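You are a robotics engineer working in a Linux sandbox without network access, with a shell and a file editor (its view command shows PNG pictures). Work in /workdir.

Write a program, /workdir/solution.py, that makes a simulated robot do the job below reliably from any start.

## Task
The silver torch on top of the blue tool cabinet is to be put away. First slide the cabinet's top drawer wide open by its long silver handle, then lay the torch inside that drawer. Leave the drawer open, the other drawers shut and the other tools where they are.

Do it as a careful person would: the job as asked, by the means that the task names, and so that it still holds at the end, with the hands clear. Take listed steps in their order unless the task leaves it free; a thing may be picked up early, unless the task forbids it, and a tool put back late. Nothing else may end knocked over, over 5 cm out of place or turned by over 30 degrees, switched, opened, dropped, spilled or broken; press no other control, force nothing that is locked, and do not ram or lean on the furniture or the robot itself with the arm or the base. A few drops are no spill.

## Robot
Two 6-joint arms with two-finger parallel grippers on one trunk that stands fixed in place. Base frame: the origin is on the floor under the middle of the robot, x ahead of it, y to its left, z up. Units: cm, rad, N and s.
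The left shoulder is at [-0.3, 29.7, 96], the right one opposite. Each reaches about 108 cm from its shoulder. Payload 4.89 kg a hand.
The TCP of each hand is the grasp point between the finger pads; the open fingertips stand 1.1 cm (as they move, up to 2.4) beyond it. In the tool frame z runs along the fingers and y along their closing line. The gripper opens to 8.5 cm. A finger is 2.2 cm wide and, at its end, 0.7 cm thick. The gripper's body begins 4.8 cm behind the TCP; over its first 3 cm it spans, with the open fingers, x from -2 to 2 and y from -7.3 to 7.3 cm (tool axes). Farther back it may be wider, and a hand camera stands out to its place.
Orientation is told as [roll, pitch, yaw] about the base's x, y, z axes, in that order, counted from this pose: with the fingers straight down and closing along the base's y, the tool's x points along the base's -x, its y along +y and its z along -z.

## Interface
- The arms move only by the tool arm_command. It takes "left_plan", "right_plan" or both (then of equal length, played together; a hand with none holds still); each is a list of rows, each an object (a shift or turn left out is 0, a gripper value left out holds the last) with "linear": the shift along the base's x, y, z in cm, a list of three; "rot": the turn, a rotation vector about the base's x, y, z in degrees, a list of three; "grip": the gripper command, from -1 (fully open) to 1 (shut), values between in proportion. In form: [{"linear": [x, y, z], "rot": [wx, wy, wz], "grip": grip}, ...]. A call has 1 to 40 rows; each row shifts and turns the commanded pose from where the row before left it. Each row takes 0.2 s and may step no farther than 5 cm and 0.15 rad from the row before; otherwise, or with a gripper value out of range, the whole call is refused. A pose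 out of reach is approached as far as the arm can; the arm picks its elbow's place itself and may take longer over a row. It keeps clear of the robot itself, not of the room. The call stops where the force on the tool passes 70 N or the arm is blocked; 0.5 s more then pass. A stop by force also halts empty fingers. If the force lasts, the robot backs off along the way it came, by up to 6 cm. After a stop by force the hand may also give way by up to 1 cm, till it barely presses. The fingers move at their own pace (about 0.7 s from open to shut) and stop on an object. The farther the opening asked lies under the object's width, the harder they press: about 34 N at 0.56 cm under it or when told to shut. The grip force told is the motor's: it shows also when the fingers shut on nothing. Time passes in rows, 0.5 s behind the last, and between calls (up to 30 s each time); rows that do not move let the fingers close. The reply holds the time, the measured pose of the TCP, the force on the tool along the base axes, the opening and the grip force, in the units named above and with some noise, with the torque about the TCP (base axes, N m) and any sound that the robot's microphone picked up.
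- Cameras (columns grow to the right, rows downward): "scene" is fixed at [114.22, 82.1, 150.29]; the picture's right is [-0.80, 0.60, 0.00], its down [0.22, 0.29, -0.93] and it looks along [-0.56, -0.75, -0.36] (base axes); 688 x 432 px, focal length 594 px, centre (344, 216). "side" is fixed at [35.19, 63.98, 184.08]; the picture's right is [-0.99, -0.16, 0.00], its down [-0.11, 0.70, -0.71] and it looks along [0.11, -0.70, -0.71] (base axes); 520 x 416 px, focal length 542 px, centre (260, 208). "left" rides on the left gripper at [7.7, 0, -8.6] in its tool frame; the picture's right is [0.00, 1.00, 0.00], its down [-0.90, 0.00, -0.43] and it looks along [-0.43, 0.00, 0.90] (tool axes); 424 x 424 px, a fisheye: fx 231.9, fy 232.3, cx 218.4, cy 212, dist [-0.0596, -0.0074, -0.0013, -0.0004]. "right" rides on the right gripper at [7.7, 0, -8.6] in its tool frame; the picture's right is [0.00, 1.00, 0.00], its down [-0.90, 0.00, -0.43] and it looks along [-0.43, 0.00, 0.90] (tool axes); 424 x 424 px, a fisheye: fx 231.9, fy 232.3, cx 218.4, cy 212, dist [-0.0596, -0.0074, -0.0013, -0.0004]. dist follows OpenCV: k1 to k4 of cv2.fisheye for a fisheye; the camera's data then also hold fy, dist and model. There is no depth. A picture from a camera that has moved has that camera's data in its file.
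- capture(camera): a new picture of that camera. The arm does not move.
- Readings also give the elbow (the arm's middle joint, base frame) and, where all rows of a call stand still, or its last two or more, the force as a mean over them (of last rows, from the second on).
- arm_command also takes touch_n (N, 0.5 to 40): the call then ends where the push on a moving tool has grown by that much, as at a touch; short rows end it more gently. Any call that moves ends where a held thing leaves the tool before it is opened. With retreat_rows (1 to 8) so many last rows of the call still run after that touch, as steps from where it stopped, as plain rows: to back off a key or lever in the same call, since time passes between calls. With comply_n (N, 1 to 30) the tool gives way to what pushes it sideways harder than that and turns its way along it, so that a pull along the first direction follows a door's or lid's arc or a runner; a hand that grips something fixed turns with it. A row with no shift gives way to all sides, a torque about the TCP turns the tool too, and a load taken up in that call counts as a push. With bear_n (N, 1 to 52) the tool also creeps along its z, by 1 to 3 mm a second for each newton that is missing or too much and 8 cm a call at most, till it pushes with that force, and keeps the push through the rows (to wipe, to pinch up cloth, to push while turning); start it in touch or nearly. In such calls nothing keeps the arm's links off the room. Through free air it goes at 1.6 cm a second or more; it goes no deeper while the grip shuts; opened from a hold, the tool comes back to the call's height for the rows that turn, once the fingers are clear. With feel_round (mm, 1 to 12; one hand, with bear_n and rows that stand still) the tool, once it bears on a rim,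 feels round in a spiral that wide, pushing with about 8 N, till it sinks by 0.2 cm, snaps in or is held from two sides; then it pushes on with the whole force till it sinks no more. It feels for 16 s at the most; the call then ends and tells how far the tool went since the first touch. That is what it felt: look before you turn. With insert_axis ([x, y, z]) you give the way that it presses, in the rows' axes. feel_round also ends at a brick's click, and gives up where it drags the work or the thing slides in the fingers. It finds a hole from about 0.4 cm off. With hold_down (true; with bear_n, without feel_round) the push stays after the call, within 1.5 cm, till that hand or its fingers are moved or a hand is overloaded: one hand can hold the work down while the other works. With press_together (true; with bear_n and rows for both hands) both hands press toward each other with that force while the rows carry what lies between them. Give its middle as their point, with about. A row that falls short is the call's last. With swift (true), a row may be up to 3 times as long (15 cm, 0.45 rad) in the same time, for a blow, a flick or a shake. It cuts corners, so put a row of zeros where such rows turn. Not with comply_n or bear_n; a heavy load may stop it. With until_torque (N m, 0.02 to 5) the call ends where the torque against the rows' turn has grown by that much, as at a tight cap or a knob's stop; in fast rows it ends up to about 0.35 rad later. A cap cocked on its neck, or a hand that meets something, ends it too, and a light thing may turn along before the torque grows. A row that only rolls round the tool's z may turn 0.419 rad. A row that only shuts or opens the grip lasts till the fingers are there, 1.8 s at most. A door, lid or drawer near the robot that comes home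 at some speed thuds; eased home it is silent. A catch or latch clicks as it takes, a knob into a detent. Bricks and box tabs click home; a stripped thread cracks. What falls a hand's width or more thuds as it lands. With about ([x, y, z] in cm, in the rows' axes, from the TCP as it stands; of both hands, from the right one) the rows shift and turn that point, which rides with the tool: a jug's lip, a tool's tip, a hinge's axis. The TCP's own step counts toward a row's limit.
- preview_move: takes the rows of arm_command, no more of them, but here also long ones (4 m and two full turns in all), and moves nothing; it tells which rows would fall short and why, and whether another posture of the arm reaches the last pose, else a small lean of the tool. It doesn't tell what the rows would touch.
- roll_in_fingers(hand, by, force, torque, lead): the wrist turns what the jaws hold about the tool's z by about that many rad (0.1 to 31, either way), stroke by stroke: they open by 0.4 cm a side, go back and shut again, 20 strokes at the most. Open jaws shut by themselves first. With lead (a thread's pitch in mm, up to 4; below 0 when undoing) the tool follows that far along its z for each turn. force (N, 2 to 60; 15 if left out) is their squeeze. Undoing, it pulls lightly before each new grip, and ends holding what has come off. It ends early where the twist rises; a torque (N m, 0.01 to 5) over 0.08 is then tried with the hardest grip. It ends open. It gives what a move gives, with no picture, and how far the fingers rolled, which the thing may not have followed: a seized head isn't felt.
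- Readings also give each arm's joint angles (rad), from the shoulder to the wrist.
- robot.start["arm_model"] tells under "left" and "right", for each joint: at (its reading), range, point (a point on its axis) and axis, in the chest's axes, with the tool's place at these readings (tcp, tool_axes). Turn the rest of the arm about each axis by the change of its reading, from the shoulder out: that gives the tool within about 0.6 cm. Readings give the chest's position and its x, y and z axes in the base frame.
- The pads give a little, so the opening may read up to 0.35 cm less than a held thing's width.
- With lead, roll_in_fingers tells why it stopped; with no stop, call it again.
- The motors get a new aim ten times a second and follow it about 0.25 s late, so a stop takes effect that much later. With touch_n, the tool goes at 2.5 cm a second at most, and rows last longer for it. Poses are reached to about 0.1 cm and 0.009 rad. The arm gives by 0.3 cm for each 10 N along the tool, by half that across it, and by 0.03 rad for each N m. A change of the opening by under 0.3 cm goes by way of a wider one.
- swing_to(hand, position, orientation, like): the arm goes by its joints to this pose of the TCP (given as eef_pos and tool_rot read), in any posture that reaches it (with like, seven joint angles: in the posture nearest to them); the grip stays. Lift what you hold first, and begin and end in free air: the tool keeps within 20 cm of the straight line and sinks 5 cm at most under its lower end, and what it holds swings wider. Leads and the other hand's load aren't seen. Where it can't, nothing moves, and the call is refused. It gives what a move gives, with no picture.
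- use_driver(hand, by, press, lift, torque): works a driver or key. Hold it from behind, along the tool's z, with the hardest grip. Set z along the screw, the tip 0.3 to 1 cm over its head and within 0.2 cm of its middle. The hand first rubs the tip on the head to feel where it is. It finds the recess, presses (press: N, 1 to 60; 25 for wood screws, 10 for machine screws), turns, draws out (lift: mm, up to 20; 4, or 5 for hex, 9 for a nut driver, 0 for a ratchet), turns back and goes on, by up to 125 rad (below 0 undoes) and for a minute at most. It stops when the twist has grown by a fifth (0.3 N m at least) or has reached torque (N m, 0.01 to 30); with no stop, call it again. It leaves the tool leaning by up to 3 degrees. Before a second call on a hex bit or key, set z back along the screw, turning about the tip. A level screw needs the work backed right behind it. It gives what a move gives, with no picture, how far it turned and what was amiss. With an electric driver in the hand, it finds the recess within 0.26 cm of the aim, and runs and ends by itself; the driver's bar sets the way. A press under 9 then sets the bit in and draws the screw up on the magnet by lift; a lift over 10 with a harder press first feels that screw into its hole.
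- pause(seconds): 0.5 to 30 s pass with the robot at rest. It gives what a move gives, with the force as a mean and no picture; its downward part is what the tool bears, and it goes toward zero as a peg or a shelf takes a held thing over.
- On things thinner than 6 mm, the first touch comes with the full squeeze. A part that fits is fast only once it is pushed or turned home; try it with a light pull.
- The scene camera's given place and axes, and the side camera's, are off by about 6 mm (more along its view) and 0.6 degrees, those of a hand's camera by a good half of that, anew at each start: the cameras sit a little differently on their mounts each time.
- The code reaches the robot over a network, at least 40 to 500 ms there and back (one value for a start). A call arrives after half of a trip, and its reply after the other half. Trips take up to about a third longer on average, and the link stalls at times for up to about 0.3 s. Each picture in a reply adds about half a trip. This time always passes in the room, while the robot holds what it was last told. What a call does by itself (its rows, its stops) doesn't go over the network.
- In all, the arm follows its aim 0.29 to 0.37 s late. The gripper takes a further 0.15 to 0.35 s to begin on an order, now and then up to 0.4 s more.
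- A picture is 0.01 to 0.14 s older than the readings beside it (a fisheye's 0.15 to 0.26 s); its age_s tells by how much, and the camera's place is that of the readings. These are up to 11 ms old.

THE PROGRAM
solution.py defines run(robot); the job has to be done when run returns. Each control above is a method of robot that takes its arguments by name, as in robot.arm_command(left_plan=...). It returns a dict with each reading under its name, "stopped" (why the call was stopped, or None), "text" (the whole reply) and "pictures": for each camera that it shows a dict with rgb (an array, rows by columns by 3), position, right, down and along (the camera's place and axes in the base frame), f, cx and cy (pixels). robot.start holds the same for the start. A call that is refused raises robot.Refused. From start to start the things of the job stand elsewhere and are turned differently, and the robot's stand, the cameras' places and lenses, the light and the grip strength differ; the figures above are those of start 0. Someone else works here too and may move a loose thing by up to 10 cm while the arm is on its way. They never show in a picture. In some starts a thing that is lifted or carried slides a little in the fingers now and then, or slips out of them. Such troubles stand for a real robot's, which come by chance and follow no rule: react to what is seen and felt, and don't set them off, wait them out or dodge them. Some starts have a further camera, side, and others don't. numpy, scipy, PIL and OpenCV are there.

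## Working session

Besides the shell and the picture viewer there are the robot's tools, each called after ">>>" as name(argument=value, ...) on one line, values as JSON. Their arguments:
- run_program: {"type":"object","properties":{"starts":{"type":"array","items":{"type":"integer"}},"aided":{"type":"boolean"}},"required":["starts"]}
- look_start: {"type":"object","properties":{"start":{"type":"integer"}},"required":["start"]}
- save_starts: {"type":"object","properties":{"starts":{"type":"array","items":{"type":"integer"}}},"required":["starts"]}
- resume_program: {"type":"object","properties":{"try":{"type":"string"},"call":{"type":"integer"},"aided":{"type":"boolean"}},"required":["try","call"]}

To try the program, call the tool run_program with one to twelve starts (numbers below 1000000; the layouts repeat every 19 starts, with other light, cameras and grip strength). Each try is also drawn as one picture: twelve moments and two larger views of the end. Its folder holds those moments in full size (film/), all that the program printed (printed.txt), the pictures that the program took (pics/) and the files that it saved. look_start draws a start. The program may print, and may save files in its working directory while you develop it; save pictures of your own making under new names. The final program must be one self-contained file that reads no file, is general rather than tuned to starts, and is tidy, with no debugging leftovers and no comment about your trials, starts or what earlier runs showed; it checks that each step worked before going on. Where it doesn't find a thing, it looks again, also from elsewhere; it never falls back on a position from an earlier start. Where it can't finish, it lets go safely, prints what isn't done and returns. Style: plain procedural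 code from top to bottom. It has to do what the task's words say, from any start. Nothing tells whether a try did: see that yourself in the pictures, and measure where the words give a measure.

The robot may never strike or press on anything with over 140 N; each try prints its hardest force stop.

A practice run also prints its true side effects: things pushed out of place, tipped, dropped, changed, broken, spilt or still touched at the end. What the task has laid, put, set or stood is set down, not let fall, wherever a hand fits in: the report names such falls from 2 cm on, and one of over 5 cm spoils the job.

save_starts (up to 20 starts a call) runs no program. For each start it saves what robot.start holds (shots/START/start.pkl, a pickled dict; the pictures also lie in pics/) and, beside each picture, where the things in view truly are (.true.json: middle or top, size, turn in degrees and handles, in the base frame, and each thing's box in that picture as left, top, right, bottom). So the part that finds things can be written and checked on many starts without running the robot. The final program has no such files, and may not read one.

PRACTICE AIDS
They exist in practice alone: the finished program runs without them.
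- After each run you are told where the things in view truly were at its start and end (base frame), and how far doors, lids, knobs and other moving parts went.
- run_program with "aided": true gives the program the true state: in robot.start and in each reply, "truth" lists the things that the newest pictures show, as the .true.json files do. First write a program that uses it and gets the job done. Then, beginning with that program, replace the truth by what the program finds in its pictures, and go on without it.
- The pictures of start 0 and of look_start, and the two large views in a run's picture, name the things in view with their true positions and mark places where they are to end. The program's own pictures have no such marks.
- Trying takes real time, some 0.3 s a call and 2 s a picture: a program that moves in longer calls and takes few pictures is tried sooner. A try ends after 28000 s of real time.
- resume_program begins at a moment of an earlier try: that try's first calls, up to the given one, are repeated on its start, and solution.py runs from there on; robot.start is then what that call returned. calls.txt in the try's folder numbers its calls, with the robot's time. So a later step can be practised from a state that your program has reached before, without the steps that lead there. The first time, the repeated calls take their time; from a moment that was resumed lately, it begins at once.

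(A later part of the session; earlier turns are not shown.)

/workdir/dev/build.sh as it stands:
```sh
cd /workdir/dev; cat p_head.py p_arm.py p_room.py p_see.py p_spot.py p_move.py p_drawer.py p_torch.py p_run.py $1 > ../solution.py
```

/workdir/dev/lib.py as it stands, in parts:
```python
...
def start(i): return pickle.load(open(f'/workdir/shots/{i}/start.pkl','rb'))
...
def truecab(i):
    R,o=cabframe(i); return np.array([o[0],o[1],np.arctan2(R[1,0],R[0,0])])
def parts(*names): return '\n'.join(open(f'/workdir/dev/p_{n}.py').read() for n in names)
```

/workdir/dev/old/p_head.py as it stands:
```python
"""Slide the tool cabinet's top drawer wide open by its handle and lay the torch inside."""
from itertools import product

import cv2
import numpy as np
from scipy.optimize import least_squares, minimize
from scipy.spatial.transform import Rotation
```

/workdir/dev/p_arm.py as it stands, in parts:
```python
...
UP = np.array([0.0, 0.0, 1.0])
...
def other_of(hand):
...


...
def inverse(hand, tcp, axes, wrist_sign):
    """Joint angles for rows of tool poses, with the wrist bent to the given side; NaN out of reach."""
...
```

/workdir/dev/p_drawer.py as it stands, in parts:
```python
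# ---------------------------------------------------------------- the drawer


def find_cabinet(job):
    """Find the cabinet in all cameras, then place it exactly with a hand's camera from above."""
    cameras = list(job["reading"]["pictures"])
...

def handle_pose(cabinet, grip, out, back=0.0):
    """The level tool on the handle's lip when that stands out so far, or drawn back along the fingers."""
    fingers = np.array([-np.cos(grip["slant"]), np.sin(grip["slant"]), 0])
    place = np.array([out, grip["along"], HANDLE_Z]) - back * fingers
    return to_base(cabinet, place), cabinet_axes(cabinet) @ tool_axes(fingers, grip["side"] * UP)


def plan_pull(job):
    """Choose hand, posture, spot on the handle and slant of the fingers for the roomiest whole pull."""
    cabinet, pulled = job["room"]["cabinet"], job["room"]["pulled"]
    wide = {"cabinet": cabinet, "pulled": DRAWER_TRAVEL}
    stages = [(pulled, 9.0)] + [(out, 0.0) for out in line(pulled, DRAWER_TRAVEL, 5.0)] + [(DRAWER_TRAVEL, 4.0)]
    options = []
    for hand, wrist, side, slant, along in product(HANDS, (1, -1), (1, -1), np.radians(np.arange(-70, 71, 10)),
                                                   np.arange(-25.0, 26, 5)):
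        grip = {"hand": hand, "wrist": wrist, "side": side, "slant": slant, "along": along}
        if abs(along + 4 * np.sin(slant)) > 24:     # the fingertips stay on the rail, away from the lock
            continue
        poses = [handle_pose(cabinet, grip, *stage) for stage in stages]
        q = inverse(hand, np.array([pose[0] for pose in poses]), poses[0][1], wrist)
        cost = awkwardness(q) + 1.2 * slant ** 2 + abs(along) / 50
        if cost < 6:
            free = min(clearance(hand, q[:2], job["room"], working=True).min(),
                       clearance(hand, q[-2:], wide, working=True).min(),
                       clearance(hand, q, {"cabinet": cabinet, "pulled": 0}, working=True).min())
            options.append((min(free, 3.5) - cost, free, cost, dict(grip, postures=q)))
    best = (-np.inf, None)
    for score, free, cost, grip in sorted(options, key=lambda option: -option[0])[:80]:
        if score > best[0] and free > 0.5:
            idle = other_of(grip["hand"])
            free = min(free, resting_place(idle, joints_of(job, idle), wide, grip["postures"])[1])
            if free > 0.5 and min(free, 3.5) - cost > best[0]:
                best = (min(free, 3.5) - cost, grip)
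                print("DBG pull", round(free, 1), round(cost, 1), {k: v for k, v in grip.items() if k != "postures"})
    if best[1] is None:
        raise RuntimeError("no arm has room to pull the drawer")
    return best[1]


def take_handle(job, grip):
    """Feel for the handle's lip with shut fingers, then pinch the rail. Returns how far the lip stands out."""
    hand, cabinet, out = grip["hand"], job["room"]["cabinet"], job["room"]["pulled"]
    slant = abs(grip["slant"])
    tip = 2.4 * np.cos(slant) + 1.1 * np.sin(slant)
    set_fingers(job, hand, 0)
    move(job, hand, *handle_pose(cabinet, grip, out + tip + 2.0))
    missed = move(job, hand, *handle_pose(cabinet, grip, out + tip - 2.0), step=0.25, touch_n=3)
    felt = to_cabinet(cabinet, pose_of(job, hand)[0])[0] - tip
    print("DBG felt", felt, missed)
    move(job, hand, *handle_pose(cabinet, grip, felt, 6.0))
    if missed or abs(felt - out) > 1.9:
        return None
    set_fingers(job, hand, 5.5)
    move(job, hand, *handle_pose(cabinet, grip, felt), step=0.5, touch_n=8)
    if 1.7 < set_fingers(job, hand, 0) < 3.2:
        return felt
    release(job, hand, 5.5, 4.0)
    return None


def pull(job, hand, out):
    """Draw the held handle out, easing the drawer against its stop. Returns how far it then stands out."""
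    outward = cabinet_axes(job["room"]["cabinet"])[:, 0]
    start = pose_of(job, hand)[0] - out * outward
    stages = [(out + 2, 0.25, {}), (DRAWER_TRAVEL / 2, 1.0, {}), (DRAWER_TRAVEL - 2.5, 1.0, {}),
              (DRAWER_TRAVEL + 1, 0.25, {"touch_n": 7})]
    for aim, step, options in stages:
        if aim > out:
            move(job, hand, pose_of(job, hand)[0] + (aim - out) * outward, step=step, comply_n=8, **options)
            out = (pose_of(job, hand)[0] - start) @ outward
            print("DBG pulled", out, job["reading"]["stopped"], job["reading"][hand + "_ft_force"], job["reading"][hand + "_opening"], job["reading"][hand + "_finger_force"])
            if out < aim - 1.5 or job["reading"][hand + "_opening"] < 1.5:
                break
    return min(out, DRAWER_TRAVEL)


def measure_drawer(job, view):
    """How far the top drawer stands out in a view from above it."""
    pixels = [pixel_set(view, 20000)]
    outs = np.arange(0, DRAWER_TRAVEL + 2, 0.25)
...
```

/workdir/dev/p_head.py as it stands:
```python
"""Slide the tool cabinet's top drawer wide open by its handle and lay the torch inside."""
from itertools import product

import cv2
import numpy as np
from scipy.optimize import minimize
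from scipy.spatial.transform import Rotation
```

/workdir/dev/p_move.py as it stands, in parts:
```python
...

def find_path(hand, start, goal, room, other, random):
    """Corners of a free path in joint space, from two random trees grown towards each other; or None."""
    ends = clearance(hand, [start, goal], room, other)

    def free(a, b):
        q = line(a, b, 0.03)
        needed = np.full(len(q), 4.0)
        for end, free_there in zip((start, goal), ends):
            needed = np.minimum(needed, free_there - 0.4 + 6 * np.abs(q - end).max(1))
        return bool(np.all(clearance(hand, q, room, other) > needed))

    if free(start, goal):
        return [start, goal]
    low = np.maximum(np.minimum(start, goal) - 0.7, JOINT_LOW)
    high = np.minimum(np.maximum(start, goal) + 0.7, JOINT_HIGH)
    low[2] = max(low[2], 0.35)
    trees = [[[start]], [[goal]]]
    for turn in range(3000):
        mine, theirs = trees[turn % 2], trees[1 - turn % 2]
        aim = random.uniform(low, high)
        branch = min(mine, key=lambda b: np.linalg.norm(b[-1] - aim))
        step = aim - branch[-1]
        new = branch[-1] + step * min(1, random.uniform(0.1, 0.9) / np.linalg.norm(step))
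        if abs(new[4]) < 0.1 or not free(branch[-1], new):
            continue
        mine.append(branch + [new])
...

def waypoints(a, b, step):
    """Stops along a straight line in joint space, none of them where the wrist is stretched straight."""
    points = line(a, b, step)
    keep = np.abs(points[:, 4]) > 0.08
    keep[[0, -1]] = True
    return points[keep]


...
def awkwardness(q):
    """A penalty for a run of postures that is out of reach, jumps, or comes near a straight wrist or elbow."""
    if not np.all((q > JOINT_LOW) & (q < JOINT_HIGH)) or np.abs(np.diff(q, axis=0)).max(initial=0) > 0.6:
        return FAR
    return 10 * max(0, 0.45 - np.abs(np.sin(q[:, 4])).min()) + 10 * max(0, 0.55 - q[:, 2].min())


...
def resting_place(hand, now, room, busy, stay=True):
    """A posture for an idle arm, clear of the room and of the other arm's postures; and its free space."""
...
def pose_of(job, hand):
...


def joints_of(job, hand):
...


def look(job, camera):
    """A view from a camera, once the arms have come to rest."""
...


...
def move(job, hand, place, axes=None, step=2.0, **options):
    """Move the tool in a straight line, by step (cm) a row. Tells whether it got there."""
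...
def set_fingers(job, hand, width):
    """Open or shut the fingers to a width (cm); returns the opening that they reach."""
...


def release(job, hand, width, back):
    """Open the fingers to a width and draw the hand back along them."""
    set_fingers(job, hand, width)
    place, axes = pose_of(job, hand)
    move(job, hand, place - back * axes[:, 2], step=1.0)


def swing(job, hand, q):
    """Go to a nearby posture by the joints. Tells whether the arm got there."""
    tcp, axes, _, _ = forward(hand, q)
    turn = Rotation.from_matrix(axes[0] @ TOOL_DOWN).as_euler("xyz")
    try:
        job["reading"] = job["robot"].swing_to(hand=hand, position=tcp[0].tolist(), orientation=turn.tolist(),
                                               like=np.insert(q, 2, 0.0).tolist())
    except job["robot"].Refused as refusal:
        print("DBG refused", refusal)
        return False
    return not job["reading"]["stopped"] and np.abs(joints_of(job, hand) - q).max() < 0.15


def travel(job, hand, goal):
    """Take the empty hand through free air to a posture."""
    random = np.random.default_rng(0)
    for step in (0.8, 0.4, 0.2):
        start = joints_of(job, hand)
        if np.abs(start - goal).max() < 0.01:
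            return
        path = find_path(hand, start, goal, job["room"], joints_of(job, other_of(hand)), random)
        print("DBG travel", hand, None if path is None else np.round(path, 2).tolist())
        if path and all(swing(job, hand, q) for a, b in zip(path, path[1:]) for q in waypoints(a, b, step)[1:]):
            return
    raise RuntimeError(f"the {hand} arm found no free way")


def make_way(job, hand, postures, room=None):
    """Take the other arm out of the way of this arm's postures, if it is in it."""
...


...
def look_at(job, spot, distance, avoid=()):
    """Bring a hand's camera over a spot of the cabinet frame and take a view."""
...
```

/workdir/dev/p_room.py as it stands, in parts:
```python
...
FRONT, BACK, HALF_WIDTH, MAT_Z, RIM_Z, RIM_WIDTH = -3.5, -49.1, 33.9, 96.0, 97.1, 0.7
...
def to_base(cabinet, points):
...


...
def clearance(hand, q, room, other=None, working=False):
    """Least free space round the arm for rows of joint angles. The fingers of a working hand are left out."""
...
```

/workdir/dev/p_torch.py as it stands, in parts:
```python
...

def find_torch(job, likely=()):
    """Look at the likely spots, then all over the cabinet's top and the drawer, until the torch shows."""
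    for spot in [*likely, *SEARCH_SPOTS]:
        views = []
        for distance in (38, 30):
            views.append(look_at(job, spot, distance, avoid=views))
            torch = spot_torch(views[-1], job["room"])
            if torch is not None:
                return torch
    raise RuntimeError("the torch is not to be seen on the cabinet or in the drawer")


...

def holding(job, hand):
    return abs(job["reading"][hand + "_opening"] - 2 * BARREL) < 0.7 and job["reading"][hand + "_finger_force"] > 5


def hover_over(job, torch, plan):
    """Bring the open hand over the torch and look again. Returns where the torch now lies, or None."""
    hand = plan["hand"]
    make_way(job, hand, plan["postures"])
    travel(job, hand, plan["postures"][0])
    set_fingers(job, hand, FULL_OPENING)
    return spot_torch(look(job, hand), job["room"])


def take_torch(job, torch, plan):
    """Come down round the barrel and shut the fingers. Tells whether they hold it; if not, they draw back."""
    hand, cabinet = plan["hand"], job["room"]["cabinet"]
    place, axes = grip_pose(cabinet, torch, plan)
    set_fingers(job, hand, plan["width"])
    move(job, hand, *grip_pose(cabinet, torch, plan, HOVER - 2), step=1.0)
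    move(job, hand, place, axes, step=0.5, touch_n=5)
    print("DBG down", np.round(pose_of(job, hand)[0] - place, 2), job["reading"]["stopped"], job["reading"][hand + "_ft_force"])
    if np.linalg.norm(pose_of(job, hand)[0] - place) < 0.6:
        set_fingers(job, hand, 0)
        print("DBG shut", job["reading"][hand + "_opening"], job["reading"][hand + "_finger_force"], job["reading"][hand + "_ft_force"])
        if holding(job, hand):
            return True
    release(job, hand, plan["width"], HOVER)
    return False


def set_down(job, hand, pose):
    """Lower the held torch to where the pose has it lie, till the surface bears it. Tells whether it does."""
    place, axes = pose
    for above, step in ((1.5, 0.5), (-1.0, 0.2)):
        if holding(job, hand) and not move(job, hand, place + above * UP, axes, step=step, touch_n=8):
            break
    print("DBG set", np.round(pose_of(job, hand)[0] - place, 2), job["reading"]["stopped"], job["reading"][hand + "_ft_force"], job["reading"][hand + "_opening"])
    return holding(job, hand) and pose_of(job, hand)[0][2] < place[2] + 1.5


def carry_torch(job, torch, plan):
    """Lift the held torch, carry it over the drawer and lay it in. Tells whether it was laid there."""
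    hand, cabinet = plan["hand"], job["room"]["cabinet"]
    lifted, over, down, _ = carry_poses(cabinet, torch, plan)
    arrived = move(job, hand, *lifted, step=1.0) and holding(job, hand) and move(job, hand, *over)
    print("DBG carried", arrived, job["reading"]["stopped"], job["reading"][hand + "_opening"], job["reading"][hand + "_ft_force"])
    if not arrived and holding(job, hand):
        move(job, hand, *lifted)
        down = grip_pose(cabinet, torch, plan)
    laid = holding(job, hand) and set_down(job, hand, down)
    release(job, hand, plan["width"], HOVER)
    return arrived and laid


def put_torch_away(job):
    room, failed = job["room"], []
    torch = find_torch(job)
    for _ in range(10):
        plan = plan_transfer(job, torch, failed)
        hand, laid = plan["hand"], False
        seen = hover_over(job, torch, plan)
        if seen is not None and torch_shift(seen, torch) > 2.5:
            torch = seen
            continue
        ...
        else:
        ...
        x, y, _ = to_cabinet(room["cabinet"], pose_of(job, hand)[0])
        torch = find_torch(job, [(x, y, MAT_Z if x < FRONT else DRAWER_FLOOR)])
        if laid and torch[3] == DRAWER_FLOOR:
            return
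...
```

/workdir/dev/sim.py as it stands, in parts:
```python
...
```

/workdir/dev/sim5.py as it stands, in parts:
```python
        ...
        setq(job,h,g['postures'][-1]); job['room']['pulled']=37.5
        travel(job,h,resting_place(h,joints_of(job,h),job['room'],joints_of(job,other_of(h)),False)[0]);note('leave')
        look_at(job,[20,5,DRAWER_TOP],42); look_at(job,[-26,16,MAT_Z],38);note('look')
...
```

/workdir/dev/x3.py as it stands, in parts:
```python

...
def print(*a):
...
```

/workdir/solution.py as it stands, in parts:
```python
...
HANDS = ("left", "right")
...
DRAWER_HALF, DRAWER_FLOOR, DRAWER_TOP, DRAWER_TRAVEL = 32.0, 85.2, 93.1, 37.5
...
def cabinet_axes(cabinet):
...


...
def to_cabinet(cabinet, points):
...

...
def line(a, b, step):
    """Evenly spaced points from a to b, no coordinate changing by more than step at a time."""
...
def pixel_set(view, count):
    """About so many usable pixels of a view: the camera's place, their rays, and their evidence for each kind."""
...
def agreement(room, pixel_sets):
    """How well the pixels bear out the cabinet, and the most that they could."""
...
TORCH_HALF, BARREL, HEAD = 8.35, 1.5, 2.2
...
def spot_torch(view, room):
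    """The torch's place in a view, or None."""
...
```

```bash
cd /workdir/dev; cat > t9.py <<'EOF'
import sim
from sim import *
import io,contextlib
for i,d in ((11,(0,0)),(15,(-5,-5)),(0,(0,0)),(14,(0,0)),(17,(0,0)),(12,(0,0))):
    c=truecab(i);c[:2]=to_base(c,[-d[0],-d[1],0])[:2]
    job=dict(robot=Rob,reading=start(i),room=dict(cabinet=c,pulled=0.))
    with contextlib.redirect_stdout(io.StringIO()): g=plan_pull(job)
    h=g['hand'];room=dict(cabinet=c,pulled=37.5)
    p,a=handle_pose(c,g,37.5,4.0)
    ups=np.arange(0,31,3.)
    q=inverse(h,p+ups[:,None]*UP,a,g['wrist'])
    print(i,h,np.round(q[0],2),np.round(q[-1],2))
    print(' clr',np.round(clearance(h,q,room),1),'\n self',np.round(clearance(h,q,dict(cabinet=np.array([300,0,np.pi]),pulled=0)),1),'\n elbow',np.round(q[:,2],2))
EOF
OMP_NUM_THREADS=1 python3 t9.py
```

```text
11 left [ 1.15  0.08  2.7   1.21 -2.28  1.57] [ 1.15 -0.55  2.13  0.02 -2.28  1.57]
 clr [ 1.2  1.6  2.2  3.2  4.   3.4  1.8  0.7 -0.  -0.4 -0.6] 
 self [-50. -50. -50. -50. -50. -50. -50. -50. -50. -50. -50.] 
 elbow [2.7  2.67 2.64 2.59 2.54 2.48 2.41 2.35 2.28 2.21 2.13]
15 left [ 1.52  0.14  2.62  1.19 -2.65  1.57] [ 1.52 -0.46  2.09  0.06 -2.65  1.57]
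 clr [1.2 1.6 2.2 2.3 2.3 2.3 2.3 2.3 2.3 2.3 2.3] 
 self [-50. -50. -50. -50. -50. -50. -50. -50. -50. -50. -50.] 
 elbow [2.62 2.6  2.56 2.52 2.47 2.42 2.36 2.3  2.23 2.16 2.09]
0 left [-0.62  0.11  2.66  1.2  -0.51  1.57] [-0.62 -0.5   2.11  0.04 -0.51  1.57]
 clr [1.2 1.6 2.2 3.2 5.1 3.9 3.5 3.4 3.5 3.5 3.5] 
 self [-53.4 -50.3 -50.  -50.  -50.  -50.  -50.  -50.  -50.  -50.  -50. ] 
 elbow [2.66 2.63 2.6  2.55 2.5  2.45 2.39 2.32 2.26 2.19 2.11]
14 right [ 1.42  0.64  1.74  0.81 -2.29  1.57] [ 1.42  0.32  1.37  0.12 -2.29  1.57]
 clr [0.7 1.1 1.5 2.6 3.9 3.9 3.9 3.9 3.9 3.9 3.8] 
 self [-41.5 -41.5 -41.5 -40.9 -40.8 -39.4 -37.8 -34.8 -31.8 -28.8 -25.8] 
 elbow [1.74 1.73 1.71 1.68 1.66 1.62 1.58 1.54 1.48 1.43 1.37]
17 right [-0.29  1.01  1.01  0.45  0.98 -1.57] [-0.29  0.89  0.45 -0.23  0.98 -1.57]
 clr [ 0.7  1.1  1.5  2.6  5.1  7.6 10.2 10.6  9.8  9.   8.2] 
 self [8.9 8.9 8.9 8.9 8.9 8.9 8.9 8.9 8.9 8.9 8.2] 
 elbow [1.01 1.   0.98 0.95 0.91 0.87 0.81 0.75 0.67 0.57 0.45]
12 left [ 0.51  0.46  2.09  0.98 -0.68  1.57] [ 0.51  0.05  1.69  0.17 -0.68  1.57]
 clr [1.4 1.7 2.3 3.3 5.5 7.5 7.8 8.2 8.6 8.9 9.2] 
 self [-50. -50. -50. -50. -50. -50. -50. -50. -50. -50. -50.] 
 elbow [2.09 2.07 2.05 2.03 1.99 1.96 1.91 1.87 1.81 1.76 1.69]
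```

```bash
cd /workdir/dev; cat > t9.py <<'EOF'
import sim
from sim import *
import io,contextlib
src=open('p_move.py').read()
src=src[src.index('def find_path'):src.index('def waypoints')].replace('other, random)','other, random, margin)').replace('len(q), 4.0','len(q), margin').replace('+ 6 *','+ 1.5 * margin *').replace('            break\n','            N.append(turn);break\n').replace('range(3000)','range(1500)')
N=[];exec(src)
for i,d in ((11,(0,0)),(15,(-5,-5)),(11,(5,-5)))[int(sys.argv[1])::2]:
    c=truecab(i);c[:2]=to_base(c,[-d[0],-d[1],0])[:2]
    job=dict(robot=Rob,reading=start(i),room=dict(cabinet=c,pulled=0.))
    with contextlib.redirect_stdout(io.StringIO()):
        v=look_at(job,[-14,0,MAT_Z],42); v=look_at(job,[-14,0,MAT_Z],42,avoid=[v]);g=plan_pull(job);h=g['hand']; make_way(job,h,g['postures'],dict(job['room'],pulled=37.5))
    room=dict(cabinet=c,pulled=37.5)
    p,a=handle_pose(c,g,37.5,4.0);o=joints_of(job,other_of(h))
    for up in (0,12):
        q=inverse(h,p+up*UP,a,g['wrist'])[0]
        goal=resting_place(h,q,room,o,False)[0]
        for margin in (4.,2.5,1.5):
            N.clear();t=time.time()
            for seed in range(3):
                if find_path(h,q,goal,room,o,np.random.default_rng(seed),margin) is None: N.append(None)
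            print(i,d,up,margin,N,round((time.time()-t)/3,1),np.round(goal,2),flush=True)
EOF
export OMP_NUM_THREADS=1; (python3 t9.py 0 > a.txt & python3 t9.py 1 > b.txt; wait); cat a.txt b.txt
```

```text
11 (0, 0) 0 4.0 [None, 508, None] 11.3 [ 1.   -0.1   1.4   1.3   1.57  1.  ]
11 (0, 0) 0 2.5 [None, 508, None] 11.4 [ 1.   -0.1   1.4   1.3   1.57  1.  ]
11 (0, 0) 0 1.5 [836, 507, 312] 5.7 [ 1.   -0.1   1.4   1.3   1.57  1.  ]
11 (0, 0) 12 4.0 [3, 4, 7] 0.6 [ 0.8  -0.4   1.7   1.3   1.57  0.8 ]
11 (0, 0) 12 2.5 [3, 4, 5] 0.7 [ 0.8  -0.4   1.7   1.3   1.57  0.8 ]
11 (0, 0) 12 1.5 [3, 4, 4] 0.5 [ 0.8  -0.4   1.7   1.3   1.57  0.8 ]
11 (5, -5) 0 4.0 [840, 590, None] 10.9 [ 0.8  -0.1   1.4   1.3   1.57  0.8 ]
11 (5, -5) 0 2.5 [836, 520, 1499] 11.2 [ 0.8  -0.1   1.4   1.3   1.57  0.8 ]
11 (5, -5) 0 1.5 [268, 512, 1229] 8.8 [ 0.8  -0.1   1.4   1.3   1.57  0.8 ]
11 (5, -5) 12 4.0 [3, 2, 2] 0.5 [ 0.8  -0.1   1.4   1.3   1.57  0.8 ]
11 (5, -5) 12 2.5 [] 0.0 [ 0.8  -0.1   1.4   1.3   1.57  0.8 ]
11 (5, -5) 12 1.5 [] 0.0 [ 0.8  -0.1   1.4   1.3   1.57  0.8 ]
15 (-5, -5) 0 4.0 [262, 527, None] 7.0 [ 1.   -0.1   1.4   1.3   1.57  1.  ]
15 (-5, -5) 0 2.5 [262, 512, 422] 4.5 [ 1.   -0.1   1.4   1.3   1.57  1.  ]
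15 (-5, -5) 0 1.5 [234, 512, 426] 5.0 [ 1.   -0.1   1.4   1.3   1.57  1.  ]
15 (-5, -5) 12 4.0 [66, 65, 113] 2.5 [ 0.8  -0.4   1.7   1.3   1.57  0.8 ]
15 (-5, -5) 12 2.5 [17, 24, 7] 0.9 [ 0.8  -0.4   1.7   1.3   1.57  0.8 ]
15 (-5, -5) 12 1.5 [12, 22, 7] 0.7 [ 0.8  -0.4   1.7   1.3   1.57  0.8 ]
```

```bash
cd /workdir/dev; python3 - <<'EOF'
def sub(f,a,b):
    s=open(f).read(); assert s.count(a)==1,(f,a,s.count(a)); open(f,'w').write(s.replace(a,b))

sub('p_head.py','from itertools import product','from contextlib import suppress\nfrom itertools import product')

# planning
sub('p_move.py','def find_path(hand, start, goal, room, other, random):','def find_path(hand, start, goal, room, other, margin, random):')
sub('p_move.py','needed = np.full(len(q), 4.0)','needed = np.full(len(q), margin)')
sub('p_move.py','free_there - 0.4 + 6 * np.abs','free_there - 0.4 + 1.5 * margin * np.abs')
sub('p_move.py','for turn in range(3000):','for turn in range(2000):')
sub('p_move.py','for step in (0.8, 0.4, 0.2):','for step, margin in ((0.8, 4.0), (0.4, 3.0), (0.2, 2.0)):')
sub('p_move.py','other_of(hand)), random)','other_of(hand)), margin, random)')
sub('p_move.py','''    """Open the fingers to a width and draw the hand back along them."""
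    set_fingers(job, hand, width)
''','''    """Open the fingers to a width, and off what they hold, and draw the hand back along them."""
    set_fingers(job, hand, max(width, job["reading"][hand + "_opening"] + 1.2 * holding(job, hand)))
''')
sub('p_move.py','''def release(job''','''def holding(job, hand):
    return job["reading"][hand + "_opening"] > 1 and job["reading"][hand + "_finger_force"] > 5


def release(job''')

# drawer
sub('p_drawer.py','''def handle_pose(cabinet, grip, out, back=0.0):
    """The level tool on the handle's lip when that stands out so far, or drawn back along the fingers."""''',
'''def handle_pose(cabinet, grip, out, back=0.0, raised=0.0):
    """The level tool on the handle's lip when that stands out so far, or drawn back along the fingers, or raised."""''')
sub('p_drawer.py','HANDLE_Z]) - back * fingers','HANDLE_Z + raised]) - back * fingers')
sub('p_drawer.py','''    stages = [(pulled, 9.0)] + [(out, 0.0) for out in line(pulled, DRAWER_TRAVEL, 5.0)] + [(DRAWER_TRAVEL, 4.0)]
''','''    stages = [(pulled, 9.0)] + [(out, 0.0) for out in line(pulled, DRAWER_TRAVEL, 5.0)]
    stages += [(DRAWER_TRAVEL + OFF_HANDLE, 0.0, raised) for raised in (0, OVER_HANDLE / 2, OVER_HANDLE)]
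''')
sub('p_drawer.py','q[-2:], wide','q[-4:], wide')
sub('p_drawer.py','''# ---------------------------------------------------------------- the drawer

''','''# ---------------------------------------------------------------- the drawer

OFF_HANDLE, OVER_HANDLE, HANDLE_OPENING = 3.7, 12.0, 5.5

''')
s=open('p_drawer.py').read()
s=s[:s.index('def take_handle')]+'''def take_handle(job, grip):
    """Feel for the handle's lip with shut fingers, then pinch the rail. Returns how far the lip stands out."""
    hand, cabinet, out = grip["hand"], job["room"]["cabinet"], job["room"]["pulled"]
    slant = abs(grip["slant"])
    tip = 2.4 * np.cos(slant) + 1.1 * np.sin(slant)
    set_fingers(job, hand, 0)
    move(job, hand, *handle_pose(cabinet, grip, out + tip + 2.0))
    missed = move(job, hand, *handle_pose(cabinet, grip, out + tip - 2.0), step=0.25, touch_n=3)
    felt = to_cabinet(cabinet, pose_of(job, hand)[0])[0] - tip
    print("DBG felt", felt, missed)
    move(job, hand, *handle_pose(cabinet, grip, felt, 6.0))
    if missed or abs(felt - out) > 1.9:
        return None
    set_fingers(job, hand, HANDLE_OPENING)
    move(job, hand, *handle_pose(cabinet, grip, felt), step=0.5, touch_n=8)
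    return felt if 1.7 < set_fingers(job, hand, 0) < 3.2 else None


def pull(job, hand, out):
    """Draw the held handle out, easing the drawer against its stop. Returns how far it then stands out."""
    outward = cabinet_axes(job["room"]["cabinet"])[:, 0]
    start = pose_of(job, hand)[0] - out * outward
    stages = [(out + 2, 0.25, {}), (DRAWER_TRAVEL / 2, 1.0, {}), (DRAWER_TRAVEL - 2.5, 1.0, {})]
    stages += [(DRAWER_TRAVEL + 1, 0.25, {"touch_n": force}) for force in (8, 10, 14)]
    for aim, step, guard in stages:
        if out < min(aim, DRAWER_TRAVEL - 0.5):
            move(job, hand, pose_of(job, hand)[0] + (aim - out) * outward, step=step, comply_n=8, **guard)
            out = (pose_of(job, hand)[0] - start) @ outward
            print("DBG pulled", out, str(job["reading"]["stopped"])[:20], job["reading"][hand + "_ft_force"], job["reading"][hand + "_opening"], job["reading"][hand + "_finger_force"])
            if not holding(job, hand) or (out < aim - 1.5 and not guard):
                break
    return min(out, DRAWER_TRAVEL)


def leave_handle(job, hand):
    """Open the fingers, draw them off the rail, and raise the hand to a resting place."""
    room = job["room"]
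    set_fingers(job, hand, HANDLE_OPENING)
    place = pose_of(job, hand)[0] + OFF_HANDLE * cabinet_axes(room["cabinet"])[:, 0]
    if move(job, hand, place, step=1.0):
        move(job, hand, place + OVER_HANDLE * UP, step=0.5, touch_n=10)
    travel(job, hand, resting_place(hand, joints_of(job, hand), room, joints_of(job, other_of(hand)), False)[0])


def drawer_is_wide(job):
    """Look from above how far the top drawer stands out. Tells whether it is wide open."""
    room = job["room"]
    pixels = [pixel_set(look_at(job, [max(room["pulled"] - 17, 5), 5, DRAWER_TOP], 42), 20000)]
    seen = max(np.arange(0, DRAWER_TRAVEL + 2, 0.25), key=lambda out: agreement(dict(room, pulled=out), pixels)[0])
    print("DBG seen", seen, room["pulled"])
    if abs(seen - room["pulled"]) > 2:
        room["pulled"] = min(seen, DRAWER_TRAVEL)
    return room["pulled"] > DRAWER_TRAVEL - 2.5


def open_drawer(job):
    room = job["room"]
    for _ in range(4):
        grip = plan_pull(job)
        hand = grip["hand"]
        make_way(job, hand, grip["postures"], dict(room, pulled=DRAWER_TRAVEL))
        travel(job, hand, grip["postures"][0])
        out = take_handle(job, grip)
        if out is not None:
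            room["pulled"] = pull(job, hand, out)
        leave_handle(job, hand)
        if drawer_is_wide(job):
            return
    raise RuntimeError(f"the drawer came out by only {room['pulled']:.0f} cm")
'''
open('p_drawer.py','w').write(s)

# torch
sub('p_torch.py','''def find_torch(job, likely=()):''','''def find_torch(job, likely=(), expected=None):''')
sub('p_torch.py','''            views.append(look_at(job, spot, distance, avoid=views))
            torch = spot_torch(views[-1], job["room"])
            if torch is not None:
                return torch
''','''            with suppress(RuntimeError):    # a spot may be out of the arms' reach
                views.append(look_at(job, spot, distance, avoid=views))
                torch = spot_torch(views[-1], job["room"], expected)
                if torch is not None:
                    return torch
''')
sub('p_torch.py','''def holding(job, hand):
    return abs(job["reading"][hand + "_opening"] - 2 * BARREL) < 0.7 and job["reading"][hand + "_finger_force"] > 5


''','')
sub('p_torch.py','return spot_torch(look(job, hand), job["room"])','return spot_torch(look(job, hand), job["room"], torch)')
sub('p_torch.py','''        set_fingers(job, hand, 0)
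        print("DBG shut"''','''        opening = set_fingers(job, hand, 0)
        print("DBG shut"''')
sub('p_torch.py','''        if holding(job, hand):
            return True''','''        if abs(opening - 2 * BARREL) < 0.7:
            return True''')
sub('p_torch.py','''    for above, step in ((1.5, 0.5), (-1.0, 0.2)):
        if holding(job, hand) and not move(job, hand, place + above * UP, axes, step=step, touch_n=8):
            break
''','''    for above, step, force in ((1.5, 0.5, 8), (-1.0, 0.2, 8), (-1.0, 0.2, 14)):
        if holding(job, hand) and pose_of(job, hand)[0][2] > place[2] + 0.6:
            move(job, hand, place + above * UP, axes, step=step, touch_n=force)
''')
sub('p_torch.py','laid = holding(job, hand) and set_down(job, hand, down)','laid = set_down(job, hand, down)')
sub('p_torch.py','for _ in range(10):','for _ in range(15):')
sub('p_torch.py','DRAWER_FLOOR)])\n        if laid','DRAWER_FLOOR)], plan["goal"] if laid else None)\n        if laid')
open('p_run.py','w').write('''

# ---------------------------------------------------------------- the job


def let_go(job):
    """Free both hands; a torch that is held is first lowered till something bears it."""
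    for hand in HANDS:
        place, axes = pose_of(job, hand)
        if holding(job, hand):
            if axes[2, 2] < -0.5:
                move(job, hand, place - 20 * UP, step=0.5, touch_n=8)
            release(job, hand, HANDLE_OPENING, 5.0)


def run(robot):
    job = {"robot": robot, "reading": robot.start}
    undone = "the drawer is not wide open and the torch is not put away"
    try:
        find_cabinet(job)
        open_drawer(job)
        undone = "the torch is not laid in the drawer"
        put_torch_away(job)
        undone = "the torch is laid in the drawer, but the drawer may not be wide open"
        if not drawer_is_wide(job):
            open_drawer(job)
        print("Done: the torch lies in the open top drawer.")
    except (RuntimeError, robot.Refused) as trouble:
        print(f"Not done: {undone} ({trouble}).")
        with suppress(robot.Refused):
            let_go(job)
''')
sub('sim5.py',"travel(job,h,resting_place","travel(job,h,resting_place")
EOF
cat > clean.py <<'EOF'
# build the clean solution: parts without the DBG prints
import re
src=''.join(open(f'/workdir/dev/p_{n}.py').read() for n in 'head arm room see spot move drawer torch run'.split())
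src='\n'.join(l for l in src.split('\n') if 'print("DBG' not in l)
src=src.replace('Refused as refusal:','Refused:')
src=re.sub(r'\n+(# -{20,})',r'\n\n\n\1',src)
open('/workdir/solution.py','w').write(src)
EOF
export OMP_NUM_THREADS=1; (python3 sim5.py 1 0 0 2 4 5 7 10 11 12 14 15 17 18 > a.txt &  python3 sim5.py 2 5 0 2 5 7 10 11 12 14 15 17 18 > b.txt; wait); cat a.txt b.txt
```

```text
0 [55. 45.] [-19.  18.] survey 8.6/9/1s l-1 a-10 s-20 e2.73 handle 4.2/7/11s leave 3.8/5/0s look 8.1/4/1s hover 5.2/5/3s end 6.5/2/0s
2 [55. 50.] [-41.  18.] survey 7.6/7/1s l-1 a-5 s-20 e2.73 handle 4.3/7/11s leave 3.8/5/0s look 5.5/6/1s hover 3.5/5/3s end 6.4/2/0s
4 [55. 50.] [-37.  24.] survey 3.2/7/1s l-1 a-5 s-20 e2.73 handle 4.1/7/9s leave 3.8/5/0s look 5.5/6/1s hover 1.5/7/6s end 5.7/4/0s
5 [55. 55.] [-24.  23.] survey 5.7/8/1s l-1 a0 s-20 e2.73 handle 4.2/7/8s leave 3.7/5/0s look 5.7/9/1s hover 2.7/9/7s end 6.4/2/0s
7 [60. 50.] [-21.  20.] survey 8.8/11/1s l-1 a0 s-10 e2.66 handle 5.0/5/8s leave 5.1/3/0s look 7.2/4/1s hover 5.2/8/3s end 6.5/2/0s
10 [55. 55.] [-34.  27.] survey 3.5/10/1s r-1 a25 s-40 e1.69 handle 4.5/11/8s leave 3.2/10/1s look 4.0/12/1s hover 5.0/3/4s end 4.8/4/0s
11 [50. 45.] [-39.  20.] survey 5.6/9/1s l-1 a15 s-30 e2.74 handle 4.1/9/8s leave 4.0/8/0s look 6.7/7/0s hover 2.4/7/3s end 6.5/2/0s
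12 [55. 55.] [-18.  21.] survey 5.2/8/0s l-1 a15 s-10 e2.06 handle 4.3/9/6s leave 5.4/4/0s look 5.2/5/0s hover 4.2/2/3s end 5.2/2/0s
14 [59. 55.] [-22.  23.] survey 9.2/7/0s r-1 a25 s-40 e1.66 handle 4.2/11/8s leave 3.7/8/1s look 4.3/8/0s hover 5.2/8/3s end 2.8/5/1s
15 [50. 45.] [-37.  26.] survey 4.0/9/1s l-1 a15 s-30 e2.74 handle 4.0/9/8s leave 4.0/8/1s look 6.8/7/1s hover 2.6/5/3s end 3.3/3/0s
17 [ 10. -75.] [-35.  20.] survey 8.7/9/1s r1 a-15 s-40 e1.15 handle 4.5/4/8s leave 5.4/3/0s look 7.7/5/1s hover 4.0/8/3s end 3.9/3/0s
18 [60. 50.] [-32.  15.] survey 4.3/7/1s r-1 a25 s-30 e1.71 handle 4.3/11/9s leave 3.9/8/1s look 4.1/8/1s hover 5.0/6/3s end 4.0/2/0s
0 [60. 40.] [-21.  18.] survey 8.6/9/1s l-1 a0 s0 e2.74 handle 5.9/5/11s leave 5.4/3/0s look 6.6/5/1s hover 5.2/2/4s end 6.5/2/0s
2 [60. 45.] [-40.  19.] survey 8.5/9/1s l-1 a0 s-10 e2.71 handle 4.8/5/11s leave 5.4/4/0s look 9.1/4/1s hover 4.5/5/3s end 6.5/2/0s
5 [60. 55.] [-23.  24.] survey 7.9/8/1s l-1 a0 s-10 e2.57 handle 5.5/5/8s leave 4.6/3/0s look 5.8/5/1s hover 4.0/6/3s end 6.3/2/0s
7 [60. 50.] [-21.  22.] survey 8.8/11/1s l-1 a0 s-10 e2.66 handle 5.0/5/8s leave 5.0/3/0s look 7.0/4/0s hover 4.0/2/2s end 6.5/2/0s
10 [60. 50.] [-33.  24.] survey 3.5/10/1s r-1 a25 s-30 e1.70 handle 4.2/14/7s leave 3.9/8/1s look 4.1/8/1s hover 5.0/4/2s end 2.8/5/0s
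11 [55. 40.] [-37.  21.] survey 8.6/9/1s l-1 a-15 s-20 e2.73 handle 4.3/6/8s leave 3.8/5/0s look 6.2/5/0s hover 4.4/6/2s end 6.5/3/0s
12 [55. 55.] [-18.  24.] survey 5.2/7/1s l-1 a15 s-10 e2.07 handle 4.1/8/7s leave 5.4/4/0s look 4.5/4/0s hover 2.6/5/7s end 1.3/2/0s
14 [55. 60.] [-23.  23.] survey 9.3/7/1s !!! no arm has room to pull the drawer
15 [45. 40.] [-37.  24.] survey 4.3/7/0s l-1 a20 s-20 e2.67 handle 3.3/10/8s leave 3.2/8/1s look 8.4/5/1s hover 4.2/2/3s end 5.2/2/0s
17 [ 10. -75.] [-34.  20.] survey 8.8/9/1s r1 a-15 s-40 e1.18 handle 4.5/4/7s leave 5.4/3/0s look 7.8/5/0s hover 3.7/7/2s end 6.3/4/0s
18 [65. 45.] [-35.  17.] survey 4.3/8/1s r-1 a20 s-30 e1.72 handle 4.8/12/8s leave 4.4/11/3s look 6.5/6/1s hover 4.2/4/2s end 3.4/6/1s
```

```bash
cd /workdir/dev; cat > t9.py <<'EOF'
import sim
from sim import *
import io,contextlib
i=14;d=(-5,5)
c=truecab(i);c[:2]=to_base(c,[-d[0],-d[1],0])[:2]
job=dict(robot=Rob,reading=start(i),room=dict(cabinet=c,pulled=0.));wide=dict(cabinet=c,pulled=37.5)
stages = [(0, 9.0)] + [(out, 0.0) for out in line(0, DRAWER_TRAVEL, 5.0)]+ [(DRAWER_TRAVEL + OFF_HANDLE, 0.0, raised) for raised in (0, OVER_HANDLE / 2, OVER_HANDLE)]
R=[]
for hand, wrist, side, slant, along in product(HANDS, (1, -1), (1, -1), np.radians(np.arange(-70, 71, 10)),np.arange(-25.0, 26, 5)):
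    grip = {"hand": hand, "wrist": wrist, "side": side, "slant": slant, "along": along}
    if abs(along + 4 * np.sin(slant)) > 24: continue
    poses = [handle_pose(c, grip, *stage) for stage in stages]
    q = inverse(hand, np.array([pose[0] for pose in poses]), poses[0][1], wrist)
    if awkwardness(q[:-3])<6:
        f=np.r_[clearance(hand,q[:2],job['room'],working=True),clearance(hand,q[-4:],wide,working=True),clearance(hand,q,job['room'],working=True).min()]
        idle=other_of(hand)
        R.append((f[[0,1,2]].min(),hand,wrist,side,round(np.degrees(slant)),along,round(awkwardness(q),1),np.round(f,1),round(resting_place(idle,joints_of(job,idle),wide,np.nan_to_num(q))[1],1),round(resting_place(idle,joints_of(job,idle),wide,q[:-3])[1],1)))
for r in sorted(R,key=lambda r:-r[0])[:14]: print(*r[1:])
EOF
OMP_NUM_THREADS=1 python3 t9.py
```

```text
right -1 -1 -50 25.0 0 [9.5 2.  2.  0.1 0.4 0.8 0.1] -0.1 2.4
right -1 1 -60 25.0 0 [5.3 1.3 0.9 0.1 0.2 0.8 0.1] -0.8 0.9
right -1 -1 -40 25.0 0 [ 8.4  2.8  0.8 -0.4  0.5  0.3 -0.4] -0.4 1.8
right -1 -1 -60 25.0 0 [5.3 0.7 1.3 0.1 0.2 0.8 0.1] 0.1 3.0
right -1 1 -70 25.0 0 [1.1 0.5 0.8 0.1 0.1 0.8 0.1] 0.1 2.4
right -1 -1 -70 25.0 0 [ 1.1 -0.3  0.8  0.1  0.1  0.8 -0.3] 0.1 2.9
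right -1 -1 -30 25.0 0 [ 5.7  3.5 -0.8 -0.9 -0.2 -0.2 -1.2] -0.9 0.6
right -1 1 -50 25.0 0 [ 9.5  2.  -1.  -0.1 -0.9  0.8 -1. ] -2.9 -1.0
right -1 -1 -50 20.0 0 [ 8.   0.1 -1.1 -3.6 -2.7 -2.9 -3.6] -3.6 -1.1
right -1 -1 -60 20.0 0 [ 5.7 -1.2 -1.2 -3.1 -1.8 -2.4 -3.1] -3.1 0.1
right -1 1 -70 20.0 0 [ 0.5 -0.5 -1.9 -2.6 -2.4 -1.9 -2.6] -2.7 -1.9
right -1 -1 -40 20.0 0 [ 7.9  0.6 -2.3 -4.2 -3.8 -3.5 -4.2] -4.2 -2.3
right -1 -1 -20 25.0 1.3 [ 3.6  4.  -2.7 -2.3 -1.5 -1.  -3.2] -2.8 -1.7
right -1 1 -40 25.0 0 [ 8.9  2.8 -2.8 -1.7 -2.6  0.2 -2.8] -4.6 -2.8
```

```bash
cd /workdir/dev; python3 - <<'EOF'
def sub(f,a,b):
    s=open(f).read(); assert s.count(a)==1,(f,a,s.count(a)); open(f,'w').write(s.replace(a,b))
sub('p_drawer.py','OFF_HANDLE, OVER_HANDLE, HANDLE_OPENING = 3.7, 12.0, 5.5','OFF_HANDLE, OVER_HANDLE, HANDLE_OPENING = 3.3, 12.0, 5.5')
sub('p_drawer.py','''    stages = [(pulled, 9.0)] + [(out, 0.0) for out in line(pulled, DRAWER_TRAVEL, 5.0)]
    stages += [(DRAWER_TRAVEL + OFF_HANDLE, 0.0, raised) for raised in (0, OVER_HANDLE / 2, OVER_HANDLE)]
''','''    drawing = [(pulled, 9.0)] + [(out, 0.0) for out in line(pulled, DRAWER_TRAVEL, 5.0)]
''')
sub('p_drawer.py','''        poses = [handle_pose(cabinet, grip, *stage) for stage in stages]
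''','''        leaving = [(DRAWER_TRAVEL, OFF_HANDLE / np.cos(slant), raised) for raised in np.linspace(0, OVER_HANDLE, 3)]
        poses = [handle_pose(cabinet, grip, *stage) for stage in drawing + leaving]
''')
sub('p_drawer.py','''def leave_handle(job, hand):
    """Open the fingers, draw them off the rail, and raise the hand to a resting place."""
    room = job["room"]
    set_fingers(job, hand, HANDLE_OPENING)
    place = pose_of(job, hand)[0] + OFF_HANDLE * cabinet_axes(room["cabinet"])[:, 0]
    if move(job, hand, place, step=1.0):
        move(job, hand, place + OVER_HANDLE * UP, step=0.5, touch_n=10)
''','''def leave_handle(job, grip):
    """Open the fingers, draw them off the rail, and raise the hand to a resting place."""
    hand, room = grip["hand"], job["room"]
    release(job, hand, HANDLE_OPENING, OFF_HANDLE / np.cos(grip["slant"]))
    move(job, hand, pose_of(job, hand)[0] + OVER_HANDLE * UP, step=0.5, touch_n=10)
    print("DBG left handle", str(job["reading"]["stopped"])[:60])
''')
sub('p_drawer.py','leave_handle(job, hand)\n        if','leave_handle(job, grip)\n        if')
sub('p_drawer.py','if score > best[0] and free > 0.5:','if score > best[0] and free > 0:')
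sub('p_drawer.py','if free > 0.5 and min','if free > 0 and min')
EOF
export OMP_NUM_THREADS=1; (python3 sim5.py 1 0 0 2 4 5 7 10 11 12 14 15 17 18 > a.txt &  python3 sim5.py 2 5 0 2 5 7 10 11 12 14 15 17 18 > b.txt; wait); cat a.txt b.txt
```

```text
0 [55. 45.] [-19.  18.] survey 8.6/9/1s l-1 a-10 s-20 e2.74 handle 4.2/7/10s leave 4.0/5/0s look 8.1/4/1s hover 5.2/5/3s end 6.5/2/0s
2 [55. 50.] [-41.  18.] survey 7.6/7/1s l-1 a-5 s-20 e2.74 handle 4.3/7/11s leave 4.0/5/0s look 5.5/6/1s hover 3.5/5/3s end 6.4/2/0s
4 [55. 50.] [-37.  24.] survey 3.2/7/1s l-1 a-10 s-20 e2.65 handle 4.5/6/8s leave 4.0/6/0s look 5.5/6/1s hover 1.5/7/6s end 5.7/4/0s
5 [55. 55.] [-24.  23.] survey 5.7/8/1s l-1 a-5 s-20 e2.65 handle 4.2/6/9s leave 4.0/5/0s look 5.7/9/1s hover 2.7/9/8s end 6.4/2/0s
7 [60. 50.] [-21.  20.] survey 8.8/11/1s l-1 a0 s-10 e2.65 handle 5.0/5/11s leave 5.2/4/0s look 7.2/4/1s hover 5.2/8/3s end 6.5/2/0s
10 [55. 55.] [-34.  27.] survey 3.5/10/1s r-1 a25 s-40 e1.72 handle 4.5/11/12s leave 2.5/8/1s look 4.0/12/1s hover 5.0/3/7s end 4.8/4/0s
11 [50. 45.] [-39.  20.] survey 5.6/9/1s l-1 a20 s-20 e2.70 handle 4.3/9/14s leave 4.1/8/1s look 6.7/7/1s hover 2.4/7/5s end 6.5/2/0s
12 [55. 55.] [-18.  21.] survey 5.2/8/1s l-1 a15 s-10 e2.06 handle 4.3/9/12s leave 5.2/4/0s look 5.2/5/1s hover 4.2/2/5s end 5.2/2/0s
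14 [59. 55.] [-22.  23.] survey 9.2/7/1s r-1 a25 s-40 e1.75 handle 4.6/10/12s leave 3.8/10/4s look 6.3/8/1s hover 5.2/8/4s end 2.8/5/0s
15 [50. 45.] [-37.  26.] survey 4.0/9/1s l-1 a20 s-20 e2.70 handle 4.5/7/11s leave 4.1/8/1s look 6.8/7/1s hover 2.6/5/3s end 3.3/3/0s
17 [ 10. -75.] [-35.  20.] survey 8.7/9/1s r1 a-15 s-40 e1.15 handle 4.5/4/6s leave 5.2/3/0s look 7.7/5/1s hover 4.0/8/3s end 3.9/3/0s
18 [60. 50.] [-32.  15.] survey 4.3/7/1s r-1 a25 s-30 e1.75 handle 4.3/11/9s leave 2.7/8/1s look 4.1/8/1s hover 5.0/6/3s end 4.0/2/0s
0 [60. 40.] [-21.  18.] survey 8.6/9/1s l-1 a0 s0 e2.73 handle 5.9/5/10s leave 5.2/3/0s look 6.6/5/1s hover 5.2/2/3s end 6.5/2/0s
2 [60. 45.] [-40.  19.] survey 8.5/9/1s l-1 a0 s-10 e2.70 handle 4.8/5/9s leave 5.2/4/0s look 9.1/4/1s hover 4.5/5/2s end 6.5/2/0s
5 [60. 55.] [-23.  24.] survey 7.9/8/1s l-1 a0 s-10 e2.57 handle 5.5/5/9s leave 4.7/3/0s look 5.8/5/1s hover 4.0/6/3s end 6.3/2/0s
7 [60. 50.] [-21.  22.] survey 8.8/11/1s l-1 a0 s-10 e2.65 handle 5.0/5/9s leave 5.2/3/0s look 7.0/4/0s hover 4.0/2/2s end 6.5/2/0s
10 [60. 50.] [-33.  24.] survey 3.5/10/1s r-1 a25 s-30 e1.74 handle 4.2/14/10s leave 3.0/8/1s look 4.1/8/1s hover 5.0/4/3s end 2.8/5/1s
11 [55. 40.] [-37.  21.] survey 8.6/9/1s l-1 a20 s-10 e2.63 handle 4.1/6/10s leave 4.1/7/1s look 6.0/7/1s hover 4.4/6/3s end 6.5/5/0s
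12 [55. 55.] [-18.  24.] survey 5.2/7/1s l-1 a15 s-10 e2.07 handle 4.1/8/10s leave 5.2/4/0s look 4.5/4/1s hover 2.6/5/10s end 1.3/2/0s
14 [55. 60.] [-23.  23.] survey 9.3/7/1s r-1 a25 s-50 e1.71 handle 3.8/11/12s leave 3.6/12/5s look 4.4/13/2s hover 4.2/2/17s end 4.2/2/0s
15 [45. 40.] [-37.  24.] survey 4.3/7/1s l-1 a20 s-20 e2.63 handle 3.3/10/13s leave 2.8/8/1s look 8.4/5/1s hover 4.2/2/4s end 5.2/2/0s
17 [ 10. -75.] [-34.  20.] survey 8.8/9/1s r1 a-15 s-40 e1.18 handle 4.5/4/9s leave 5.2/3/0s look 7.8/5/1s hover 3.7/7/2s end 6.3/4/0s
18 [65. 45.] [-35.  17.] survey 4.3/8/1s r-1 a20 s-30 e1.78 handle 4.8/12/7s leave 4.3/8/1s look 6.5/6/1s hover 4.2/4/3s end 3.4/6/1s
```

```bash
cd /workdir/dev; sed -i 's/:200\])/:200]) if "joints allow" not in extra[0] or len(extra)>1 else None/' x3.py; sh build.sh x3.py; python3 -c "
import ast;ast.parse(open('/workdir/solution.py').read())"; python3 -m pyflakes /workdir/solution.py 2>&1 | head
```

```text
python3.13: No module named pyflakes
```

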